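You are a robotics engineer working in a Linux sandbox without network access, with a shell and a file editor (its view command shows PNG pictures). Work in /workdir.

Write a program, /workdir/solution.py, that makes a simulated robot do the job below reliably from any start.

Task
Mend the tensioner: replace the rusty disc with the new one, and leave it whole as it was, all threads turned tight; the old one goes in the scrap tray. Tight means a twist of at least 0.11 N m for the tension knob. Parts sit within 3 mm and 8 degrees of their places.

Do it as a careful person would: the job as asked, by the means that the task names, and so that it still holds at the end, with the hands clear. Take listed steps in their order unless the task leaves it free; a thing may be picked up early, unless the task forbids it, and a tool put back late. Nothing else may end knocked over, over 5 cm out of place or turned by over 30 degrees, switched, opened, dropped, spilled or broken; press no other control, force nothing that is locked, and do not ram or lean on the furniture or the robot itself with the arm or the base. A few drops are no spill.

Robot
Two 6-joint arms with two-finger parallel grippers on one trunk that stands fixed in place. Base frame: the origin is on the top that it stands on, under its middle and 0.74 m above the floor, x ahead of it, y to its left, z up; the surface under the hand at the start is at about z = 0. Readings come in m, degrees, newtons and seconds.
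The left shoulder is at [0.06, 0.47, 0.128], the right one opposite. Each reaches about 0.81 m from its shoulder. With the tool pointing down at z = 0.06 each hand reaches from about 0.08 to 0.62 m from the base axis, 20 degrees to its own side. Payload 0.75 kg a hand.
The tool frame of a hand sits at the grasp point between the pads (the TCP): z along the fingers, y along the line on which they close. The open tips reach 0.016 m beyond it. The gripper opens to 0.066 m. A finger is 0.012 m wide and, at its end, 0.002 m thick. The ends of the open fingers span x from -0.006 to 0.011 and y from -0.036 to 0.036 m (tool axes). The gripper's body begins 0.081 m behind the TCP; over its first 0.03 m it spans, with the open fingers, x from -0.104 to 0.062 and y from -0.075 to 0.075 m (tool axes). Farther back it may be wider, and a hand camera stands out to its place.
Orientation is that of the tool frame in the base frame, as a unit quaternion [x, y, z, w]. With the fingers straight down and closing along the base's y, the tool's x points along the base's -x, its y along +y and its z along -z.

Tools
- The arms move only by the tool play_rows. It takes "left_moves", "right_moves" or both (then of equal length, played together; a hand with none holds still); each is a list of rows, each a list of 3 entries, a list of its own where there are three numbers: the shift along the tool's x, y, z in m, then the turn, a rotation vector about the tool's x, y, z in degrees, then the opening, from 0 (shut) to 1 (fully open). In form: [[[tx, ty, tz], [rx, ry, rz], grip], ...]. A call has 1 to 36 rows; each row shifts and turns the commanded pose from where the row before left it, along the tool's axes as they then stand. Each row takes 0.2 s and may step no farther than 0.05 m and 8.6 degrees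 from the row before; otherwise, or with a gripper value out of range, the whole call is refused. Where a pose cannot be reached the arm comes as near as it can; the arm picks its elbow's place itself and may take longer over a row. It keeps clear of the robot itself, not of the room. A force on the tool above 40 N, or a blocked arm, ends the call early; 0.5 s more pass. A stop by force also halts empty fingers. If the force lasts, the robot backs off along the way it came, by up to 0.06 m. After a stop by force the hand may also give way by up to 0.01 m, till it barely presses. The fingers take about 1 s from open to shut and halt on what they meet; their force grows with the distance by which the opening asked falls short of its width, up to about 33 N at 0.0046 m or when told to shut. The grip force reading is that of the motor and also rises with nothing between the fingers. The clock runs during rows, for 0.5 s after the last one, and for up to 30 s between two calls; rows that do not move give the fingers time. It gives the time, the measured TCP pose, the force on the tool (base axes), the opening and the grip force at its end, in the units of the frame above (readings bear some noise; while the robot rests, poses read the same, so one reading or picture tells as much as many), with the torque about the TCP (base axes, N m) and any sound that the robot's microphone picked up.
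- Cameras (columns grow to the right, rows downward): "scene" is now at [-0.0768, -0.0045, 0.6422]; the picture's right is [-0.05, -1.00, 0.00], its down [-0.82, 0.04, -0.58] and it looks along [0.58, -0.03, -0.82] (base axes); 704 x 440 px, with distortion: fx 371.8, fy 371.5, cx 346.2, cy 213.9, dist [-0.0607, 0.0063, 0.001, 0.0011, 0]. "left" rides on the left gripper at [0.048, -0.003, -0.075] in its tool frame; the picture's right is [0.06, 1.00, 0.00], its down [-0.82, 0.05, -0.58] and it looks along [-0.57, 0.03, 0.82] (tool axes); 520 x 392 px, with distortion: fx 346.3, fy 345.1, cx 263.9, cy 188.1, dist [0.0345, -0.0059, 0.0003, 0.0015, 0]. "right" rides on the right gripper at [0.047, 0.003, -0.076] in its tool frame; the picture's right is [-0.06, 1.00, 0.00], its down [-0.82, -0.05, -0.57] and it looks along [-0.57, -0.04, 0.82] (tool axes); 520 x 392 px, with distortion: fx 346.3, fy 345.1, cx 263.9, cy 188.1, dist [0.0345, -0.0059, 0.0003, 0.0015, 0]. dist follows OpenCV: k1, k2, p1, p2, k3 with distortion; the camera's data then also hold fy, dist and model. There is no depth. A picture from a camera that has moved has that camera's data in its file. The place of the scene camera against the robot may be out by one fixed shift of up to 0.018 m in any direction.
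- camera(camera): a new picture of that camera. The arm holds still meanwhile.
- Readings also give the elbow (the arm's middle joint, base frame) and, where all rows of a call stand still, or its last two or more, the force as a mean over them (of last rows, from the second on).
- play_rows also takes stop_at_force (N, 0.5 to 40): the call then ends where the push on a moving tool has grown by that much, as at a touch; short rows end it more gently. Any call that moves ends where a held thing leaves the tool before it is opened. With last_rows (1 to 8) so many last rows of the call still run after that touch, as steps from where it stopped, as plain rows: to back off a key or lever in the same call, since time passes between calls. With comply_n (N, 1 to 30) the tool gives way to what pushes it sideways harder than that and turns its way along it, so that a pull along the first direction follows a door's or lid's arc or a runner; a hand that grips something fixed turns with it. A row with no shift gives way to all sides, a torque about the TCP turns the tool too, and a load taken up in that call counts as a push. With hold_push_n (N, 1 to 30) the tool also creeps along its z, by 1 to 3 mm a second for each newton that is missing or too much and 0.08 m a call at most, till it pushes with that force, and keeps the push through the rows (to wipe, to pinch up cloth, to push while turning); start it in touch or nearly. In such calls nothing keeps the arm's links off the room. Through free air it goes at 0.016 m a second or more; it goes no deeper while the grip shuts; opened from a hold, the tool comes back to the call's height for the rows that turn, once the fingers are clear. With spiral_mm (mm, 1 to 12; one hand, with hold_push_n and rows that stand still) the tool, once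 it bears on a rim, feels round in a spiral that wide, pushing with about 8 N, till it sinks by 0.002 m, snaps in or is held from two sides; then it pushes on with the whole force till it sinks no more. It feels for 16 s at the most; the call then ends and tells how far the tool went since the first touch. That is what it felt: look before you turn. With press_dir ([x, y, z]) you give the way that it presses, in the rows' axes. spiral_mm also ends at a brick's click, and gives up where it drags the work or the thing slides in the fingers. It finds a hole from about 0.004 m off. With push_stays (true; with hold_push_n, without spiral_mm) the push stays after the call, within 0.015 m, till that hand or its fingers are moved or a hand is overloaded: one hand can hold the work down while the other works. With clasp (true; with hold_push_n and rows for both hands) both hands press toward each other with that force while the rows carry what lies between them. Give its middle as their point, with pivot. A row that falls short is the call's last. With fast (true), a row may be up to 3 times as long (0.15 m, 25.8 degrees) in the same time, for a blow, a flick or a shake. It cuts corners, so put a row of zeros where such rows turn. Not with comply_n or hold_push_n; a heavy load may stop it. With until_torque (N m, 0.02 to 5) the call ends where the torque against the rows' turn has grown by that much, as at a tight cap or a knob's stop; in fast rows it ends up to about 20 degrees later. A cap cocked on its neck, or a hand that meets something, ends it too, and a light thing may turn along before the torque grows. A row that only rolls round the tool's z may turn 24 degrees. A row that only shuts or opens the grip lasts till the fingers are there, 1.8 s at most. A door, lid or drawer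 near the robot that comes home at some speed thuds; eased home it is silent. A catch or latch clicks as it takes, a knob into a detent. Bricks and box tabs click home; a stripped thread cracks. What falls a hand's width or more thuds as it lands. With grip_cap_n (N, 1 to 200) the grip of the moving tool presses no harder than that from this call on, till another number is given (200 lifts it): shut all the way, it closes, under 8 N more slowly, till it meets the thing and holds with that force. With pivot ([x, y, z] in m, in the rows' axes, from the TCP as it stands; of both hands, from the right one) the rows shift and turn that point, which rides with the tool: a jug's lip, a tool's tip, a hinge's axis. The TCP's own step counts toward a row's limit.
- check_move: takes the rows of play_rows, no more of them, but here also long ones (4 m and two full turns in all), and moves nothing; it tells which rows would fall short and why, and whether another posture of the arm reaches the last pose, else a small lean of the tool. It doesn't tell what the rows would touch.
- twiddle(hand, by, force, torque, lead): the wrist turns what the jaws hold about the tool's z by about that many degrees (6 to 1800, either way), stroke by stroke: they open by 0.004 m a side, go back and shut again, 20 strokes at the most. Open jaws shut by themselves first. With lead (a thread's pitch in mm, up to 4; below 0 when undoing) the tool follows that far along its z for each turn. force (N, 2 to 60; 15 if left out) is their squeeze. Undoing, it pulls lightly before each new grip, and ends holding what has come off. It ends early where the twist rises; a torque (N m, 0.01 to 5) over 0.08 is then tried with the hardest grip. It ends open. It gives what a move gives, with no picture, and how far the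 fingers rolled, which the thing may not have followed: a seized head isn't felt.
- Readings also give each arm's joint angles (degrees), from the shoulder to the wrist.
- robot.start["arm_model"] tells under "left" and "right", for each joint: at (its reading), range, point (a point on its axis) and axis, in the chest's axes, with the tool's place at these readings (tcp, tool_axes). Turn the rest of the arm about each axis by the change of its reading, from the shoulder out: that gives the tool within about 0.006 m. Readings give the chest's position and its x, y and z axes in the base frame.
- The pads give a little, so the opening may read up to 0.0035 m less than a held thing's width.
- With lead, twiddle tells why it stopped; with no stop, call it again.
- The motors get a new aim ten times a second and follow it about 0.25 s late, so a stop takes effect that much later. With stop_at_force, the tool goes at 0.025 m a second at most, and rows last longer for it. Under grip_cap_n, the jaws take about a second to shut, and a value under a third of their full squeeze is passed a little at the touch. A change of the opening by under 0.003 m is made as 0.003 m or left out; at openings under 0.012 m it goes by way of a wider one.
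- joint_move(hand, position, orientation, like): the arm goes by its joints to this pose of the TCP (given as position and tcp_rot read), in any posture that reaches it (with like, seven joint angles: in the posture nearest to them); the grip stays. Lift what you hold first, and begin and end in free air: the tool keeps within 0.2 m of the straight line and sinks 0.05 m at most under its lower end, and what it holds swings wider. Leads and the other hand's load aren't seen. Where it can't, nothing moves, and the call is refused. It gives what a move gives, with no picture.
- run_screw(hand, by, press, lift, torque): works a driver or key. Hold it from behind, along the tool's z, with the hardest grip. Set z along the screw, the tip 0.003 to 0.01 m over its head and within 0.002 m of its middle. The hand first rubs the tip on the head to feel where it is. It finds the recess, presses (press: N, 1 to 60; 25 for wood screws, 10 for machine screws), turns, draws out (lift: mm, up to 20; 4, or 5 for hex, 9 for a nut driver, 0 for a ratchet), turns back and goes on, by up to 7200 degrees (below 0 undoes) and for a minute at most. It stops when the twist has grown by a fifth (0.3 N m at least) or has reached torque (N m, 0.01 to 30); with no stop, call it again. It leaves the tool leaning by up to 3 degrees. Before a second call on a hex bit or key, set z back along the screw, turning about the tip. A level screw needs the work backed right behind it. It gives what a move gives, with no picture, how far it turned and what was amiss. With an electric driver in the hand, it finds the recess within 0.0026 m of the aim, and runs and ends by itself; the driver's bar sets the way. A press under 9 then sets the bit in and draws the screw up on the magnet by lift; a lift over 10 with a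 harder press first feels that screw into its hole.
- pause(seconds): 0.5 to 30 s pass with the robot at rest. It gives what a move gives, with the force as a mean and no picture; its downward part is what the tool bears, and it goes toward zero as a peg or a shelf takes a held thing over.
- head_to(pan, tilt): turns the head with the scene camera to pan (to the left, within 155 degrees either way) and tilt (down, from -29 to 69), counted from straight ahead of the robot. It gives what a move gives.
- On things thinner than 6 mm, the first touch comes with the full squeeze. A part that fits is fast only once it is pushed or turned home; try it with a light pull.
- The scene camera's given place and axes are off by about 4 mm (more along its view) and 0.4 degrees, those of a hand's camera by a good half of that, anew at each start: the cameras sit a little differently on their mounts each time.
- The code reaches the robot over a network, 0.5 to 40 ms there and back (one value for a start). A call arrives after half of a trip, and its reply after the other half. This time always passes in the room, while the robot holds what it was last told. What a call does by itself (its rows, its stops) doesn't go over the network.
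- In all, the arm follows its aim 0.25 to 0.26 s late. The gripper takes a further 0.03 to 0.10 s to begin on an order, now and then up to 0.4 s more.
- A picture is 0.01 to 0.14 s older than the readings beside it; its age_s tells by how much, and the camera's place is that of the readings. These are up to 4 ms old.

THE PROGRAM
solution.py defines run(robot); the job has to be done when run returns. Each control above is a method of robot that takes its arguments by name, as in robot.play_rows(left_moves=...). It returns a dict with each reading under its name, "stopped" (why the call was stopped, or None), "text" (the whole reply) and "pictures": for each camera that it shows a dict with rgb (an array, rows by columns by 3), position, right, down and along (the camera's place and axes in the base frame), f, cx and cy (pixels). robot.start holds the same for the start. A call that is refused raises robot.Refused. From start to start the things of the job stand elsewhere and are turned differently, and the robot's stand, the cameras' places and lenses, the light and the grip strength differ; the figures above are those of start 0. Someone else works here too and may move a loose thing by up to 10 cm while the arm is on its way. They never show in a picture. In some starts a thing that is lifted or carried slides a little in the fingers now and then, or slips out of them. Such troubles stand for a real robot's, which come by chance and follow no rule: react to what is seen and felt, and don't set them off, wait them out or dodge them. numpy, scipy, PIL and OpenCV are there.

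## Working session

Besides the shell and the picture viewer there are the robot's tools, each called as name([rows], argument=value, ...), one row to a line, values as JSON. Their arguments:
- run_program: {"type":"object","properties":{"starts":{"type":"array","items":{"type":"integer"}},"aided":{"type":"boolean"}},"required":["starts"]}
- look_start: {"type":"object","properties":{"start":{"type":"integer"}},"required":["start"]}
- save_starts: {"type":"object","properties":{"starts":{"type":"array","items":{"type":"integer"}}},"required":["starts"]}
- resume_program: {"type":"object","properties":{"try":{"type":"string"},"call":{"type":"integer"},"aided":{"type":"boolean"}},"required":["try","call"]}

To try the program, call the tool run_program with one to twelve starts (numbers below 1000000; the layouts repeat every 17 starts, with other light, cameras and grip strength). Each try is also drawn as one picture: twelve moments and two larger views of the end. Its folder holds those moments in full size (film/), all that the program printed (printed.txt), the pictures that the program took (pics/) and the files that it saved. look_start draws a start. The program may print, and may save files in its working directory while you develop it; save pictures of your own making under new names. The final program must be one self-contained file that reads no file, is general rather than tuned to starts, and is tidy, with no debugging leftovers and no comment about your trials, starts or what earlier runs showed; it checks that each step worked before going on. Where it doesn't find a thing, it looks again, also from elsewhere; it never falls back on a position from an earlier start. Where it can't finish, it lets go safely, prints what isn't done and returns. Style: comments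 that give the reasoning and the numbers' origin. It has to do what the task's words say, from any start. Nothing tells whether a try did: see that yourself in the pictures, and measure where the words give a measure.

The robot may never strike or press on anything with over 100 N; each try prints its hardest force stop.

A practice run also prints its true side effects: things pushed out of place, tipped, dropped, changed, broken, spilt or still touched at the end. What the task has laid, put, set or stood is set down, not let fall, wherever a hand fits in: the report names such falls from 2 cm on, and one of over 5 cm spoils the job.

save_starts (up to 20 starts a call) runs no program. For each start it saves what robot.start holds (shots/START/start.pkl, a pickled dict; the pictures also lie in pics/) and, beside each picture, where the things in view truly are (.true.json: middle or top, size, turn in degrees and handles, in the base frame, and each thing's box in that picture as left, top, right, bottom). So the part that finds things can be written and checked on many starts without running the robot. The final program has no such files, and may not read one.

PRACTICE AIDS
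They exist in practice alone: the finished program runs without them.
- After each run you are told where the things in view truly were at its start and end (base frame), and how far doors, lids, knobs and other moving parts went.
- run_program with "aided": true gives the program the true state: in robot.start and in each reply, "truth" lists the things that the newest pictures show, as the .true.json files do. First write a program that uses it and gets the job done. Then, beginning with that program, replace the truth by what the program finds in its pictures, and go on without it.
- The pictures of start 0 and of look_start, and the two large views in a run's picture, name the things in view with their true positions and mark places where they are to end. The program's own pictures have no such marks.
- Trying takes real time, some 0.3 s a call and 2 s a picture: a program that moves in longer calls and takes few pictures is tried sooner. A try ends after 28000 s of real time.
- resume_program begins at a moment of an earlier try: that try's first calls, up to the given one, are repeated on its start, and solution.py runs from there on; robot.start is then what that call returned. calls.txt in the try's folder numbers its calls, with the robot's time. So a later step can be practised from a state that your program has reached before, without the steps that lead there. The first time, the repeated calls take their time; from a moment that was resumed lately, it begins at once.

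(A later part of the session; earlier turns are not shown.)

```bash
cd /workdir && cat src/c_hand.py
```

```text
# ---------------------------------------------------------------------------
# A hand with its camera, and the parts that it handles.
# ---------------------------------------------------------------------------
GRIP = 22                # N: firm, as the parts are hard
GAP = 9 * MM             # by so much the open jaws are wider than a part on the post
WIDE_GAP = 12 * MM       # and than a loose one, whose place is less sure


def given_frame(data):
    axes = np.transpose([data["right"], data["down"], data["along"]])
    return pose(data["position"], Rotation.from_matrix(axes).as_matrix())


def hand_at(frame, tips, ahead=0.0):
    """The tool pose over an upright frame, fingertips at a height, its axis at tool x = ahead."""
    return frame @ pose((ahead, 0, tips + TIP), DOWNWARD)


class Part:
    """A loose part: how it looks, where it sits on the post and how it is held."""

    def __init__(self, name, rings, colour, seat, tips, ahead=PAD):
        self.name, self.rings, self.colour, self.seat = name, rings, colour, seat
        self.tips = tips              # height of the fingertips over its underside
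        self.ahead = ahead            # its axis along the tool's x
        self.radius, self.height = rings.max(0)
        self.on_post = True
        self.place = None             # its pose, or where it was last known, while it is off the post
        self.lost = False             # it went missing, and has to be found again
        self.tried_post = False       # since it was last held, it has been sought on the post

    @property
    def shape(self):
        return round_shape(self.rings, self.colour, "mat" if self.colour == "not mat" else "not " + self.colour)

    def grasp(self, frame):
        return hand_at(frame, self.tips, self.ahead)

    def slack(self, along_x, along_y):
        """For fit(). A disc's sharp rim also tells its height, by its size; the other outlines are too ragged."""
        return np.r_[along_x, along_y, (2 if self.rings is DISC else 0.4) * MM, 0, 0, 0]

    def miss_at(self, frame, how):
        """Note that it is not at a place; returns the hitch to raise."""
        self.place, self.lost, self.on_post = pose(frame[:3, 3]), True, False
        return Hitch(f"the {self.name} {how}")

    def fills(self, width):
        """Whether jaws this wide hold it; the pads give by up to 3.5 mm."""
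        return -3.6 * MM < width - 2 * self.radius < 1.5 * MM


class Hand(Arm):
    def __init__(self, robot, side):
        self.held = self.in_hand = None
        super().__init__(robot, side)
        data = robot.start["pictures"][side]
        self.gains = white_balance(data["rgb"])
        # The camera sits some millimetres off its given place; the fingers in its picture tell where.
        given = inv(self.read) @ given_frame(data)
        slack = np.r_[[5 * MM] * 3, [0.2 * DEG] * 3]
        tool, _, _ = fit(Picture(data, given, self.gains), finger_shape(self.width), pose(), slack, 20)
        self.mount = inv(tool) @ given

    def look(self):
        data = self.robot.camera(camera=self.side)["pictures"][self.side]
        picture = Picture(data, self.tool @ self.mount, self.gains)
        hide_fingers(picture, self.tool, self.width)
        keep(self, data)  # DBG
        return picture

    def play(self, rows, **options):
        done, part = super().play(rows, **options), self.held
        if part and ("left the tool" in self.reply["text"] or not part.fills(self.width)):
            self.held = None
            raise part.miss_at(self.load, "slipped")
        return done

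    @property
    def load(self):
        """The held part's pose."""
        return self.tool @ self.in_hand

    def holding_at(self, frame):
        """The tool pose that brings the held part to a frame."""
        return frame @ inv(self.in_hand)

    def grip(self, part, frame, force=GRIP):
        """Shut the jaws on a part that stands at a frame."""
        self.play(self.opening_to(0) * 2, grip_cap_n=force)
        dbg("  grip", part.name, self.reply["time"], self.miss(part.grasp(frame)) / MM, "w", self.width, "F", self.force)  # DBG
        if not part.fills(self.width):
            raise part.miss_at(frame, "is not between the jaws")
        part.tried_post = False
        ahead, _, depth = apply(inv(self.tool), frame[:3, 3])
        self.held, self.in_hand = part, pose((ahead, 0, depth), DOWNWARD)         # the jaws centre it

    def let_go(self):
        width = 2 * self.held.radius + GAP if self.held else max(self.width + 3 * MM, 34 * MM)
        self.held = None
        self.play(self.lean() + self.opening_to(width))

    def check_load(self, picture):
        """See where the held part sits between the jaws: it may have slid."""
        frame, good, share = fit(picture, self.held.shape, self.load, self.held.slack(2 * MM, 0.1 * MM), 10)
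        dbg("  in hand", self.in_hand[:3, 3] / MM, (inv(self.tool) @ frame)[:3, 3] / MM, good, round(share, 2))  # DBG
        if good >= 12 and share > 0.33:
            self.in_hand = inv(self.tool) @ frame

    def touch_down(self, goal):
        """Lower the hand until it bears, and ease off. Returns how far above the goal that was."""
        for beyond in (1.5 * MM, 4 * MM, 7 * MM):
            if self.press(raised(goal, -beyond)):
                break
        self.play(self.lean())
        dbg("  touch", self.miss(goal) / MM, "F", self.force)  # DBG
        return -self.miss(goal)[2]
```

```bash
cd /workdir && cat src/d_job.py src/z_run.py
```

```text
# ---------------------------------------------------------------------------
# The job
# ---------------------------------------------------------------------------
TRIES = 6                # of each step
ROLL_END = 168 * DEG     # the wrist rolls 175 degrees either way
STROKE = ROLL_END / np.pi * PITCH        # how far a roll from end to end moves the knob
LIGHT = 12               # N: a grip in which the knob can shift, so that it does not drag the deck
TWIST = 0.19             # N m: the 0.11 asked for, with room for the wrist's friction and the reading's noise
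# Places for the fingertips, in the deck's frame: to calibrate each hand with
# the whole deck in view, and to see the strip that the deck hides from the head.
VIEWS = {"right": np.array([(-30, 0, 180), (-15, 20, 145), (-20, -30, 140)]) * MM,
         "left": np.array([(-20, 75, 150), (0, 100, 140)]) * MM}
BEHIND = np.array([(50, -90, 140), (50, 10, 140)]) * MM
YAWS = np.array([0, 30, -30, 60, -60, 88, -88]) * DEG    # of the hand against the deck, in the order of liking
LEANS = np.array([0, 10, -10, 20, -20]) * DEG            # about the line on which the jaws close
HEAD_TURNS = [(0, 56), (-18, 50), (18, 50)]          # pan and tilt, for a second look at the table


class Job:
    def __init__(self, robot):
        self.robot = robot
        self.right, self.left = self.hands = Hand(robot, "right"), Hand(robot, "left")
        self.scene_gains = white_balance(robot.start["pictures"]["scene"]["rgb"])
        self.scene_shift = np.zeros(3)
        self.head_turns = 0
        self.calibrated = set()
        self.deck = self.post = self.stand = self.mat_end = None
        self.mat = self.free = self.tray = None          # maps on GRID
        # The knob is held on the wrist's axis, so that a roll turns it on the spot.
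        # A disc bears on its thin rim alone, which needs 3 mm of finger below it.
        self.knob = Part("knob", KNOB, None, KNOB_SEAT, 3.5 * MM, ahead=0)
        self.cup = Part("spring cup", CUP, "not mat", CUP_SEAT, 4 * MM)
        self.old = Part("rusty disc", DISC, "rust", DISC_SEAT, -0.5 * MM)
        self.new = Part("new disc", DISC, "not mat", DISC_SEAT, -1 * MM)
        self.new.on_post = False
        self.parts = self.knob, self.cup, self.old, self.new
        self.knob_height = KNOB_SEAT

    # -- the tensioner and the table -----------------------------------------
    def scene(self):
        """A picture from the head, with the hands out of its way."""
        for hand in self.hands:
            self.withdraw(hand)
        data = self.robot.camera(camera="scene")["pictures"]["scene"]
        return Picture(data, pose(self.scene_shift) @ given_frame(data), self.scene_gains)

    def move_scene(self, picture, offset):
        """Correct the head camera's place, which is given only to 18 mm."""
        self.scene_shift = self.scene_shift + offset
        picture.frame = pose(offset) @ picture.frame

    def turn_head(self):
        pan, down = HEAD_TURNS[self.head_turns % len(HEAD_TURNS)]
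        self.head_turns += 1
        self.robot.head_to(pan=pan, tilt=down)

    def on_post(self, height):
        """The deck's frame, moved to the post that is worked on and up it."""
        return self.deck @ pose((0, POST_Y[self.post], height))

    def view_from(self, hand, place):
        """A hand's picture from a place over the deck."""
        self.travel(hand, hand.eased(hand_at(pose(apply(self.deck, place), turn(z=heading(self.deck))), 0)))
        return hand.look()

    def calibrate(self, hand):
        """Find how a hand is turned and shifted against its readings, from views of the deck.

        Returns how far the hand sees the deck from where it is believed to be,
        and how rusty the posts' discs look.
        """
        skews, rust = [], []
        for place in VIEWS[hand.side]:
            picture = self.view_from(hand, place)
            seen = search_deck(picture, self.post, heading(self.deck))
            if seen is None:
                continue
            rust.append(rust_shares(picture, seen))
            skews.append(self.deck[:3, :3] @ seen[:3, :3].T @ hand.skew)
            in_view = apply(inv(hand.tool), seen[:3, 3])
            # The skew is 2 to 6 degrees: much more means that the deck has been turned.
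            if np.linalg.norm(rotvec(skews[-1])) > 9 * DEG:
                raise Hitch("the tensioner is not where it was")
            hand.skew = Rotation.from_matrix(skews).mean().as_matrix()
            offset = apply(hand.tool, in_view) - self.deck[:3, 3]
            hand.shift[2] -= offset[2]
            dbg("  skew", hand.side, rotvec(skews[-1]) / DEG, hand.shift / MM, offset / MM, rust[-1])  # DBG
        if not skews or np.linalg.norm(offset[:2]) > 30 * MM:
            raise Hitch("the tensioner is not where it was")
        self.calibrated.add(hand.side)
        return offset * [1, 1, 0], np.mean(rust, 0)

    def survey(self):
        """Find the deck, its rusty disc, the tray, the free parts of the mat and the new disc."""
        picture = self.scene()
        seen = search_deck(picture, self.post)
        if seen is None:
            raise Hitch("the tensioner is not in sight")
        self.deck = grounded(seen)
        self.move_scene(picture, (self.deck - seen)[:3, 3])
        offset, rust = self.calibrate(self.right)
        # From here on, places are those that the right hand sees.
        self.deck = pose(offset) @ self.deck
        self.move_scene(picture, offset)
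        if self.post is None:
            if rust.max() < 0.3:
                raise Hitch("no rusty disc is seen")
            self.post = int(rust.argmax())
            self.knob.colour = KNOB_COLOURS[self.post]
        green, _ = from_above(picture, "mat", MAT_TOP)
        self.mat = outline(green)
        if not self.mat.any():
            raise Hitch("the mat is not in sight")
        self.mat_end = GRID[self.mat][:, 0].max()
        self.free = depth_inside(green | (depth_inside(self.mat) < 8 * MM))      # from things on the mat
        red = outline(from_above(picture, "red", (TRAY_FLOOR + TRAY_RIM) / 2)[0])
        self.tray = depth_inside(red) - depth_inside(~red)                       # from its wall, inward
        if self.new.place is None:
            spots = self.candidates(picture, self.new)
            self.new.place, self.new.lost = (spots[0], False) if spots else (None, True)
        dbg("  survey", self.deck[:3, 3], rotvec(self.deck) / DEG, "new", self.new.lost or self.new.place[:3, 3])  # DBG

    def track_deck(self, picture):
        """Correct the deck's pose from a close picture: it slides easily."""
        knobs = knob_seats(self.post, self.knob_height if self.knob.on_post else None)
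        # A deck that lies with an end on something may also sink.
        sinks = tilt(self.deck) > 1 * DEG
        slack = np.r_[3 * MM, 3 * MM, (0.1 + 0.4 * sinks) * MM, 0.2 * sinks * DEG, 0, 2 * DEG]
        deck, good, share = fit(picture, deck_shape(knobs), self.deck, slack, 12)
        colours = [picture.share(apply(deck, ring_points([(11 * MM, 12 * MM)]) + seat), colour)
                   for colour, seat in knob_seats(self.post)]
        dbg("  deck", (deck @ inv(self.deck) @ self.on_post(POST_TOP) - self.on_post(POST_TOP))[:3, 3] / MM, rotvec(inv(self.deck) @ deck) / DEG, good, round(share, 2), np.round(colours, 1))  # DBG
        if good < 20 or share < 0.22 or any(colour < 0.4 for colour in colours):
            raise Hitch("the tensioner is not where it was")
        self.deck = deck

    # -- the loose parts -----------------------------------------------------
    def loose(self, but=None):
        return [part for part in self.parts
                if part is not but and not (part.on_post or part.lost) and part.place is not None]

    def candidates(self, picture, part):
        """Poses at which a picture may show a part that lies about, best first."""
        def spots(level, area):
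            colour = part.colour if coloured else "not mat red"
            found = round_spots(picture, colour, part.radius, level + part.rings[:, 1].mean(), area)
            return [pose((*spot[:2], level if look_up(self.mat, spot) else 0)) for spot in found]

        box, *stacks = (apply(self.deck, hull) for hull in deck_hull())
        for stack in stacks:
            picture.cover(stack, margin=1)
        # On the white deck and on the table beside the mat, only a coloured part stands out.
        top, coloured = self.on_post(2 * DECK_HALF[2])[2, 3], part.colour != "not mat"
        on_deck = spots(top, box_distance(self.deck, GRID + (top - 10 * MM) * UP) == 0) if coloured else []
        picture.cover(box, margin=1)
        area = depth_inside(~self.mat) < (90 if coloured else 10) * MM
        for other in self.loose(part):
            area &= apart(GRID, other.place[:3, 3]) > other.radius + part.radius - 3 * MM
        if coloured:
            return spots(MAT_TOP, area) + on_deck
        # The new disc starts on a stand and may fall back on it. Empty, the stand looks much like a part.
        if self.stand is None:
            return spots(STAND_TOP if part is self.new else MAT_TOP, area)
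        by_stand = apart(GRID, self.stand) < 18 * MM
        return (spots(STAND_TOP, by_stand) if part is self.new else []) + spots(MAT_TOP, area & ~by_stand)

    def sight(self, hand, part, frame, reach, least=0.3):
        """A frame, moved to where a hand's picture shows a part near it; None if that is not there.

        least: the share of its outline that must show; twice as much of a disc's sharp rim.
        """
        found, good, share = fit(hand.look(), part.shape, upright(frame), part.slack(6 * MM, 6 * MM), reach)
        dbg("  seen", part.name, found[2, 3] / MM, (found - frame)[:3, 3] / MM, good, round(share, 2))  # DBG
        seen = good >= 10 and share > least * (2 if part.rings is DISC else 1)
        return pose(found[:3, 3], frame[:3, :3]) if seen else None

    def look_closer(self, part, spot):
        """A part's pose as a hand sees it over a spot; None if it is not there or cannot be got at."""
        hand = self.nearest(part, spot)
        if hand is None:
            return None
        frame = self.approach(hand, part, spot, LEANS)
        self.ready(hand)
        hand.opening_to(FULL_OPENING)
        self.travel(hand, hand.eased(raised(part.grasp(frame), 90 * MM)))
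        return self.sight(hand, part, frame, 24)

    def search(self, part):
        """Find a part that is not where it should be: on the post, from the head, from behind the deck."""
        post = self.on_post(0)[:3, 3]
        last = post if part.place is None else part.place[:3, 3]
        # What went missing at the post is most likely still on it. Taking it off will tell.
        part.tried_post = not part.tried_post and part.place is not None and apart(last, post) < 25 * MM
        if part.tried_post:
            part.on_post, part.lost = True, False
            return
        for place in (None, *BEHIND):
            self.ready(self.right)
            picture = self.scene() if place is None else self.view_from(self.right, place)
            for spot in sorted(self.candidates(picture, part), key=lambda spot: apart(spot[:3, 3], last)):
                found = self.look_closer(part, spot)
                if found is not None:
                    part.place, part.lost = upright(found), False
                    return
        raise Hitch(f"the {part.name} is not in sight or not in reach")

    # -- moving about --------------------------------------------------------
    def clearance(self, tool, width, part=None, on_deck=False):
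        """The hand's least distance from deck, tray and other parts, and from the card behind the mat."""
        points = apply(tool, hand_points(width))
        gaps = [(stack_distance if on_deck else deck_distance)(self.deck, points)]
        if self.mat_end is not None:
            # The card's foot is 30 mm or more behind the mat, and it leans back by 30 degrees.
            gaps.append(self.mat_end + 25 * MM + 0.45 * points[:, 2] - points[:, 0])
            gaps.append(np.maximum(np.abs(look_up(self.tray, points)), points[:, 2] - TRAY_RIM))
        for other in self.loose(part):
            beside = apart(points, other.place[:3, 3]) - other.radius
            gaps.append(np.maximum(beside, points[:, 2] - other.place[2, 3] - other.height))
        return np.min(gaps)

    def room(self, hand, part, frame):
        """The less of a hand's clearance and its reach to spare, with a part at a frame between its jaws."""
        tool = hand.holding_at(frame) if hand.held is part else part.grasp(frame)
        on_deck = frame[2, 3] > MAT_TOP + 1.5 * DECK_HALF[2]
        lean = tilt(tool @ pose(axes=DOWNWARD))
        spare = hand.spare(hand.wrist(tool)) - 1.4 * MM * lean / DEG      # check_move: leaning, it needs more room
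        return min(self.clearance(tool, 2 * part.radius + WIDE_GAP, part, on_deck), spare)

    def approach(self, hand, part, place, leans=(0,)):
        """A frame at a part's place, turned so that a hand has room there; it leans no more than it must."""
        x, y, _ = place[:3, 3] - hand.shoulder
        options = []
        for lean, yaw in itertools.product(leans, heading(self.deck) + YAWS):
            if abs(np.arctan2(y, x) - yaw) < ROLL_END - 5 * DEG:
                frame = pose(place[:3, 3], turn(z=yaw) @ turn(y=lean))
                room = self.room(hand, part, frame)
                options.append(((min(room, 5 * MM), -abs(lean), min(room, 12 * MM)), frame))
        return max(options, key=lambda option: option[0])[1]

    def best_room(self, hand, part, place, leans=(0,)):
        return self.room(hand, part, self.approach(hand, part, place, leans))

    def nearest(self, part, place, first=None):
        """A hand that can grip a part at a place, if need be leaning; None if neither can."""
        hands = sorted(self.hands, key=lambda hand: hand is not first)
        rooms = [min(self.best_room(hand, part, place, LEANS), 4 * MM) for hand in hands]
        return hands[np.argmax(rooms)] if max(rooms) > 0.5 * MM else None

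    def safe_height(self):
        """Of the TCP, with the fingertips and what they hold well over the knobs."""
        top = 0.15 if self.deck is None else apply(self.deck, np.concatenate(deck_hull()))[:, 2].max()
        return top + TIP + 16 * MM

    def travel(self, hand, goal):
        """Go to a pose: low, but over pegs, tray and parts, where the way is free; else over the knobs."""
        part = hand.held
        for height in (TIP + 55 * MM, self.safe_height()):
            up, over = (hand.eased(raised(end, max(height - end[2, 3], 0))) for end in (hand.tool, goal))
            way = [between(up, over, share) for share in np.linspace(0, 1, 12)]
            if min(self.clearance(tool, hand.width, part) for tool in way) > 15 * MM:
                break
        corners = [corner for corner, end in ((up, hand.tool), (over, goal)) if (corner - end)[2, 3] > 3 * MM]
< truncated lines 263-405 >
...roach(hands[0], part, pose(spot))
        raise Hitch(f"there is no room for the {part.name}")

    def set_down(self, hand, place):
        """Lower the held part onto a place and let go; False if it meets something else first."""
        part = hand.held
        hand.move(hand.holding_at(raised(place, 8 * MM)), pace=12 * MM)
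        if hand.force[2] > 2 * BEARS or hand.touch_down(hand.holding_at(place)) > 8 * MM:
            return False
        part.place = pose(hand.load[:3, 3])
        hand.let_go()
        hand.move(raised(hand.tool, 40 * MM), pace=15 * MM)
        return True

    def park(self, hand, *others):
        """Stand the held part on the mat, where this hand or others will take it up again."""
        part = hand.held
        place = self.free_spot(part, (hand, *others))
        dbg("  park", part.name, place[:3, 3], heading(place) / DEG)  # DBG
        self.travel(hand, hand.holding_at(raised(place, 30 * MM)))
        hand.check_load(hand.look())
        if not self.set_down(hand, place):
            self.free = np.minimum(self.free, apart(GRID, place[:3, 3]))
            raise Hitch(f"something lies where the {part.name} was to stand")
        found = self.sight(hand, part, part.place, 12)
        if found is None:
            raise part.miss_at(part.place, "does not stand where it was put")
        part.place = found

    def scrap(self, hand):
        """Lay the held disc into the tray, as far as can be from its walls and from the deck."""
        part = hand.held
        room = np.minimum(self.tray, deck_distance(self.deck, GRID + TRAY_RIM * UP) - 8 * MM)
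        if room.max() < 20 * MM:
            raise Hitch("the tray is not in sight")
        place = self.approach(hand, part, pose(GRID[room > room.max() - 2 * MM].mean(0) + TRAY_FLOOR * UP))
        self.travel(hand, hand.holding_at(raised(place, 45 * MM)))
        picture = hand.look()
        picture.cover(apply(hand.load, ring_points(part.rings)))
        # Seen at a slant, a wall hides the mat behind it; so the way down is checked at the rim's height too.
        floor = apply(place, ring_points([(26 * MM, 0), (22 * MM, TRAY_RIM - TRAY_FLOOR)], 32))
        dbg("  tray", place[:3, 3], heading(place) / DEG, self.room(hand, part, place), picture.share(floor, "pink"))  # DBG
        if not (picture.share(floor, "pink") > 0.85 and self.set_down(hand, place)):
            raise Hitch("the tray is not where it was")
        picture = hand.look()
        face = picture.share(apply(part.place, ring_points([(9 * MM, 1 * MM)])), "rust")
        around = picture.share(apply(part.place, ring_points([(21 * MM, 0)])), "pink")
        dbg("  in tray", face, around)  # DBG
        if not (face > 0.3 and around > 0.5):
            raise part.miss_at(part.place, "is not in the tray")

    # -- onto the post -------------------------------------------------------
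    def thread_on(self):
        """Get the post into the held part's hole.

        The hole's play, under 1 mm, is about as much as the hand strays. A firm
        push beside it, as in the robot's own spiral, can tip a part in the jaws.
        So the hand only touches lightly, and aims anew after each miss.
        """
        hand, part = self.right, self.right.held
        # Beside the hole a part stops within 2 mm of the top; the knob meets its thread 5 mm down.
        need = (3.6 if part is self.knob else 5.5) * MM
        for miss in range(12):
            self.travel(hand, hand.holding_at(self.on_post(POST_TOP + 18 * MM)))
            picture = hand.look()
            self.track_deck(picture)
            hand.check_load(picture)
            # The aims spread like a sunflower's seeds, to 1 mm, in case the camera is out by that much.
            top = self.on_post(POST_TOP) @ pose(turn(z=2.4 * miss)[0] * 0.3 * MM * np.sqrt(miss))
            hand.settle(hand.holding_at(top @ pose(4 * MM * UP)), 0.8 * MM)
            inside = hand.holding_at(top @ pose(-8 * MM * UP))
            hand.feel(inside)
            dbg("  probe", part.name, self.sunk() / MM)  # DBG
            if 2 * MM < self.sunk() < need:
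                hand.press(inside)
                dbg("  pressed", self.sunk() / MM, hand.force)  # DBG
            if self.sunk() > need:
                part.on_post = True
                # The post now says best where the part is in the hand.
                hand.in_hand[:2, 3] = apply(inv(hand.tool), self.on_post(POST_TOP - self.sunk())[:3, 3])[:2]
                return
        raise Hitch(f"the {part.name} does not find the post")

    def put_on(self, hand):
        """Slide the held part down the post to its seat."""
        part = hand.held
        self.thread_on()
        for _ in range(5):
            lower = POST_TOP - self.sunk() - 12 * MM
            if lower > part.seat and hand.press(hand.holding_at(self.on_post(lower))):
                hand.play(hand.lean())                     # it binds: ease off and go on
        above = hand.touch_down(hand.holding_at(self.on_post(part.seat)))
        dbg("  seated", part.name, self.sunk() / MM, (POST_TOP - part.seat) / MM)  # DBG
        if above > 3 * MM:
            self.lift_clear(part)                          # it may be askew or beside the post: start afresh
            raise Hitch(f"the {part.name} does not go down to its seat")
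        hand.let_go()
        hand.move(hand_at(self.on_post(POST_TOP), 24 * MM), pace=15 * MM)
        if part is self.cup and not spring_seen(hand.look(), self.on_post(CUP_SEAT)):
            raise Hitch("the spring is not seen in its cup")

    # -- the knob ------------------------------------------------------------
    def see_knob(self):
        """From over the post, measure the knob's height on it, to about 1 mm."""
        picture, middle = self.over_post(self.knob), self.on_post((KNOB_SEAT + KNOB_FREE) / 2)
        frame, good, _ = fit(picture, self.knob.shape, middle, np.r_[0.3 * MM, 0.3 * MM, 5 * MM, 0, 0, 0], 10)
        dbg("  knob height", apply(inv(self.deck), frame[:3, 3])[2] / MM, good)  # DBG
        if good < 12:
            raise self.knob.miss_at(middle, "is not on the post")
        self.knob_height = np.clip(apply(inv(self.deck), frame[:3, 3])[2], KNOB_SEAT, KNOB_FREE)

    def grip_knob(self, roll, force=GRIP):
        """See where the knob is, centre the open jaws on it at a roll of the wrist and shut them."""
        hand = self.right
        if self.face_deck():
            self.track_deck(hand.look())
        else:
            hand.move(self.knob.grasp(self.on_post(self.knob_height)), pace=15 * MM)
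        knob = self.on_post(self.knob_height)
        if roll is not None:
            hand.play(hand.rolling(roll - hand.joints[5]))
        axes = hand.tool[:3, :3]
        upright = turn(*np.cross(axes[:, 2], -self.deck[:3, 2])) @ axes
        hand.settle(pose(self.knob.grasp(knob)[:3, 3], upright), 1.2 * MM, 3)
        hand.grip(self.knob, knob, force)

    def is_fast(self):
        """A light pull tells whether the held knob is on its thread."""
        hand = self.right
        hand.play(hand.lean(7 * MM * self.deck[:3, 2]) + hand.still(2))
        dbg("  pull", hand.force)  # DBG
        if hand.force[2] > -BEARS:
            hand.move(hand.tool @ pose(-2.5 * MM * UP), free=False, rest=False)
        fast = hand.force[2] < -BEARS
        if fast:
            hand.play(hand.lean())
        return fast

    def unscrew(self):
        """Turn the knob off its thread, and keep hold of it."""
        hand = self.right
        self.see_knob()
        for _ in range(14):
            self.grip_knob(ROLL_END)
            hand.play(hand.lean(1.5 * MM * self.deck[:3, 2]) + hand.rolling(-2 * ROLL_END))
            self.knob_height = min(self.knob_height + STROKE, KNOB_FREE)
            dbg("  stroke", hand.reply["time"], self.knob_height / MM, hand.force, hand.width)  # DBG
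            if self.knob_height == KNOB_FREE and not self.is_fast():
                return
            hand.let_go()
        raise Hitch("the knob does not come off")

    def set_on(self, hand):
        """Stand the held knob on the start of its thread."""
        self.thread_on()
        self.knob_height = KNOB_FREE
        hand.let_go()                                      # it rights itself, and is gripped anew for turning

    def twist_holds(self):
        """Creep on with the hardest grip until the twist is reached; False if it does not build up.

        On its seat, the knob's twist grows by about 0.006 N m a degree.
        """
        hand, twists = self.right, []
        hand.play(hand.lean(), grip_cap_n=33)
        while len(twists) < 16 and hand.joints[5] < ROLL_END + 2 * DEG:
            hand.play(hand.rolling(2.5 * DEG) + hand.still(2))
            twists.append(hand.torque[2])
            dbg("    twist", hand.joints[5] / DEG, hand.torque, hand.force, hand.width)  # DBG
            if len(twists) >= 3 and not 0.06 < np.mean(twists[-3:]) < TWIST:
                return np.mean(twists[-3:]) >= TWIST
        return False

    def tighten(self):
        """Turn the knob down, stroke by stroke, until it is tight."""
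        hand = self.right
        for _ in range(12):
            near = self.knob_height < KNOB_SEAT + 1.5 * STROKE
            self.grip_knob(-ROLL_END, GRIP if near else LIGHT)
            hand.play(hand.lean(-3 * MM * self.deck[:3, 2]))             # a slight push lets the thread catch
            while hand.joints[5] < ROLL_END - 20 * DEG:
                if hand.play(hand.rolling(ROLL_END - hand.joints[5], (8 if near else 23.5) * DEG), until_torque=0.1):
                    break
                dbg("  torque stop", hand.joints[5] / DEG, hand.torque)  # DBG
                if self.twist_holds():
                    hand.let_go()
                    self.face_deck()
                    return
            self.knob_height = max(self.knob_height - STROKE, KNOB_SEAT)
            dbg("  stroke", hand.reply["time"], self.knob_height / MM, hand.force, hand.torque, hand.width)  # DBG
            hand.let_go()
        raise Hitch("the knob does not get tight")

    # -- the steps -----------------------------------------------------------
    def free_new_disc(self):
        """If the deck lies on the new disc or too near it, slide the deck away by its knob."""
        hand = self.right
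        for _ in range(3):
            if self.new.lost:
                self.search(self.new)
            dbg("  room at new disc", self.best_room(hand, self.new, self.new.place))  # DBG
            frame = self.approach(hand, self.new, self.new.place)
            if self.clearance(self.new.grasp(frame), 2 * self.new.radius + WIDE_GAP, self.new) > 3 * MM:
                return
            away = -np.sign(apply(inv(self.deck), frame[:3, 3])[1]) * unit(self.deck[:3, 1] * [1, 1, 0])
            self.see_knob()
            self.grip_knob(None)
            # The soft arm trails by about 12 mm under this drag.
            hand.move(pose(36 * MM * away) @ hand.tool, pace=4 * MM, free=False, rest=False)
            hand.let_go()
            self.new.place = None
            self.survey()
        raise Hitch("the new disc cannot be got at")

    def bring(self, part, hand, put):
        """Get a part into a hand and put it somewhere.

        If that hand cannot grip it upright, the part is first stood where it can.
        """
        if part.lost:
            self.search(part)
        if not (hand is self.right if part.on_post else self.best_room(hand, part, part.place) > 2 * MM):
            helper = self.right if part.on_post else self.nearest(part, part.place, hand)
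            if helper is None:
                raise part.miss_at(part.place, "cannot be got at")
            self.pick(helper, part, LEANS)
            self.park(helper, hand)
        self.pick(hand, part)
        put(hand)

    def scrap_old(self):
        """A disc that has slipped into the tray is laid down anew, unless the wall is in the fingers' way."""
        old = self.old
        if old.lost:
            self.search(old)
        in_tray = not old.on_post and look_up(self.tray, old.place[:3, 3]) > 0
        if not in_tray or self.best_room(self.left, old, old.place) > 2 * MM:
            self.bring(old, self.left, self.scrap)

    def fasten(self):
        """Put the knob back and tighten it. One that is tight too high up is cocked, and has to come off again."""
        if self.knob.on_post:
            self.see_knob()
        else:
            self.bring(self.knob, self.right, self.set_on)
        self.tighten()
        self.see_knob()
        if self.knob_height > KNOB_SEAT + 2.5 * MM:
            raise self.knob.miss_at(self.on_post(self.knob_height), "does not sit at its height")

    def make_safe(self):
        """Free the hands without dropping or dragging anything, and take them clear."""
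        for hand in self.hands:
            if hand.opening == 0 and (hand.held is None or hand.held.on_post):
                hand.let_go()
            if hand.held:
                self.rise(hand)
                self.park(hand)
            self.withdraw(hand)

    def persist(self, step, survey=True):
        """Try a step until it works, looking at everything anew after each hitch."""
        for attempt in range(TRIES):
            try:
                if attempt and survey:
                    self.make_safe()
                    if attempt > 1:
                        self.turn_head()
                    self.survey()
                step()
                return True
            except (Hitch, self.robot.Refused) as hitch:
                print(f"Hitch: {hitch}.")
                dbg("HITCH", hitch)  # DBG
        return False

    def steps(self):
        right = self.right
        return [
            ("find the tensioner and the parts", self.survey),
            ("free the new disc", self.free_new_disc),
            ("take the knob off", lambda: self.bring(self.knob, right, self.park)),
            ("take the cup and spring off", lambda: self.bring(self.cup, right, self.park)),
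            ("put the rusty disc in the tray", self.scrap_old),
            ("put the new disc on", lambda: self.bring(self.new, right, self.put_on)),
            ("put the cup and spring back", lambda: self.bring(self.cup, right, self.put_on)),
            ("put the knob back and tighten it", self.fasten),
        ]
def run(robot):
    job = Job(robot)
    job = start_job(job)  # DBG
    undone, stuck = [], False
    for name, step in job.steps():
        if skip(job, [n for n, _ in job.steps()].index(name)): continue  # DBG
        if stuck or not job.persist(step):
            undone.append(name)
            # Once the rusty disc is off the post, the tensioner can be put together wherever it lies.
            stuck = stuck or step != job.scrap_old or job.old.on_post
    if not job.persist(job.make_safe, survey=False):
        undone.append("take the hands clear")
    print("Not done: " + "; ".join(undone) + "." if undone else "Done.")
```

```bash
cd /workdir && sed -n 258,410p src/d_job.py
```

```text
            up, over = (hand.eased(raised(end, max(height - end[2, 3], 0))) for end in (hand.tool, goal))
            way = [between(up, over, share) for share in np.linspace(0, 1, 12)]
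            if min(self.clearance(tool, hand.width, part) for tool in way) > 15 * MM:
                break
        corners = [corner for corner, end in ((up, hand.tool), (over, goal)) if (corner - end)[2, 3] > 3 * MM]
        hand.move(*corners, goal, pace=(25 if part else 40) * MM)

    def face_deck(self):
        """Roll the right wrist so that its camera sees the deck from the front; False if it does already."""
        hand = self.right
        facing = hand.solve(hand.as_read(hand_at(self.on_post(KNOB_SEAT), 0)), hand.joints * [1, 1, 1, 1, 1, 0])
        spin = facing[5] - hand.joints[5]
        return abs(spin) > 10 * DEG and hand.play(hand.rolling(spin))

    def rise(self, hand):
        """Draw the hand up, the way the posts point."""
        missing = self.safe_height() - hand.tool[2, 3]
        if missing > 3 * MM:
            way = UP if self.deck is None else self.deck[:3, 2]
            hand.move(hand.eased(pose(missing * way) @ hand.tool), pace=15 * MM, free=False)
        if hand is self.right and self.post is not None and hand.joints[5] < -15 * DEG:
            self.face_deck()                               # else the short way round passes the wrist's end

    def withdraw(self, hand):
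        """Go up and aside, out of the head camera's view and of the other arm's way."""
        aside = pose((0.25, 0.4 * np.sign(hand.shoulder[1]), 0.28), DOWNWARD)
        if apart(hand.tool[:3, 3], aside[:3, 3]) > 30 * MM:
            self.rise(hand)
            hand.move(aside, pace=48 * MM)

    def ready(self, hand):
        """Make way for a hand, and calibrate it before its first use."""
        self.withdraw(self.left if hand is self.right else self.right)
        if hand.side not in self.calibrated:
            hand.shift -= self.calibrate(hand)[0]

    # -- picking up ----------------------------------------------------------
    def over_post(self, part):
        """Bring the open right hand over the post, and see where that is now."""
        hand = self.right
        hand.opening_to(2 * part.radius + GAP)
        self.travel(hand, hand_at(self.on_post(POST_TOP), 24 * MM, part.ahead))
        picture = hand.look()
        self.track_deck(picture)
        return picture

    def sunk(self):
        """How far the held part's underside is below the top of the post."""
        return POST_TOP - apply(inv(self.deck), self.right.load[:3, 3])[2]

    def slide_to(self, depth):
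        """Move the held part along the post until it is sunk by so much."""
        hand = self.right
        hand.move(hand.tool @ pose((depth - self.sunk()) * UP), pace=8 * MM, free=False)

    def lift_clear(self, part):
        self.slide_to(-16 * MM)
        part.on_post = False

    def grip_on_post(self, part):
        self.right.settle(part.grasp(self.on_post(part.seat)), 0.7 * MM)
        self.right.grip(part, self.on_post(part.seat))

    def part_discs(self, disc):
        """Lift the upper disc most of the way. The one under it may cling to it: then both go back."""
        hand = self.right
        for _ in range(4):
            self.grip_on_post(disc)
            self.slide_to(9 * MM)
            if lower_disc_seen(hand.look(), self.on_post(DISC_SEAT)):
                return
            self.slide_to(POST_TOP - DISC_SEAT - 2 * MM)
            hand.let_go()
        raise Hitch("the two discs do not part")

    def take_off(self, part):
        """Lift a part off the post."""
        if part is self.knob:
            self.unscrew()
        else:
            picture = self.over_post(part)
            if (part is self.old and rust_shares(picture, self.deck)[self.post] < 0.3
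                    or part is self.cup and not spring_seen(picture, self.on_post(CUP_SEAT))):
                raise part.miss_at(self.on_post(part.seat), "is not on the post")
            (self.grip_on_post if part is self.cup else self.part_discs)(part)
        self.lift_clear(part)
        self.face_deck()

    def fetch(self, hand, part, leans):
        """Pick a part up from where it lies, looking again at each stage of the way down."""
        frame = self.approach(hand, part, part.place, leans)
        dbg("  fetch", part.name, hand.side, frame[:3, 3], heading(frame) / DEG, tilt(frame) / DEG, self.room(hand, part, frame))  # DBG
        hand.opening_to(2 * part.radius + WIDE_GAP)
        self.travel(hand, hand.eased(raised(part.grasp(frame), 60 * MM)))
        for height, reach in ((25 * MM, 20), (6 * MM, 12), (None, 8)):
            found = self.sight(hand, part, frame, reach, 0.2 if height else 0.3)
            if found is not None:
                frame, part.place = found, upright(found)
            elif height:                                   # from closest, the hand's shadow may hide it
                raise part.miss_at(frame, "is not where it was")
            if height:
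                hand.move(raised(part.grasp(frame), height), pace=15 * MM)
        if part is self.new and abs(frame[2, 3] - STAND_TOP - 2 * MM) < 6 * MM:
            self.stand = frame[:3, 3]
            hand.settle(part.grasp(frame))
        elif part.rings is DISC:
            # A disc that lies flat is only caught with the fingertips right on the surface.
            hand.settle(hand_at(frame, 4 * MM, part.ahead), 1.5 * MM)
            under = hand.touch_down(raised(hand_at(frame, 0, part.ahead), 5 * MM * np.sin(tilt(frame))))
            if part is self.new and under > 2.2 * MM:      # its rim is then 3.5 mm lower than it should be
                raise part.miss_at(frame, "lies upside down")
        else:
            hand.settle(part.grasp(frame))
        hand.look()  # DBG
        hand.grip(part, frame)
        hand.in_hand = hand.in_hand @ inv(frame) @ upright(frame)
        hand.move(raised(hand.tool, 22 * MM), pace=8 * MM, free=False)
        hand.check_load(hand.look())

    def pick(self, hand, part, leans=(0,)):
        self.ready(hand)
        if part.on_post:
            self.take_off(part)
        else:
            self.fetch(hand, part, leans)

    # -- putting down --------------------------------------------------------
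    def free_spot(self, part, hands):
        """A free place on the mat, near by, where all these hands can grip a part."""
        room = np.minimum(self.free, deck_distance(self.deck, GRID + MAT_TOP * UP))
        for other in self.loose(part):
            room = np.minimum(room, apart(GRID, other.place[:3, 3]) - 25 * MM)
        spare = np.min([hand.spare(GRID) for hand in hands], 0)
        # Little of the mat is in reach of both arms: that is kept for handing over, and used to the edge.
        free = (room > 25 * MM) & (depth_inside(self.mat) > (18 if len(hands) > 1 else 30) * MM)
        for hand in set(self.hands) - set(hands):
            free &= apart(GRID, hand.shoulder) > REACH + 30 * MM
        # Reach to spare and mat all round are worth a longer way: the part may be pushed aside.
        cost = apart(GRID, hands[0].load[:3, 3]) - 8 * np.minimum(spare, 18 * MM)
        cost -= np.minimum(np.minimum(spare, depth_inside(self.mat)), 100 * MM)
        spots, cost, free, spare = (chart[::2, ::5] for chart in (GRID, cost, free, spare))
        # The hands disagree by some millimetres, so reach comes first. Then room:
        # right over the knobs the gripper's body has just 6 mm.
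        for reach, need in np.array([(10, 10), (10, 5), (3, 3)]) * MM:
            good = free & (spare > reach)
            for spot in spots[good][cost[good].argsort()] + MAT_TOP * UP:
                if all(self.best_room(hand, part, pose(spot)) > need for hand in hands):
                    return self.approach(hands[0], part, pose(spot))
        raise Hitch(f"there is no room for the {part.name}")

    def set_down(self, hand, place):
        """Lower the held part onto a place and let go; False if it meets something else first."""
        part = hand.held
```

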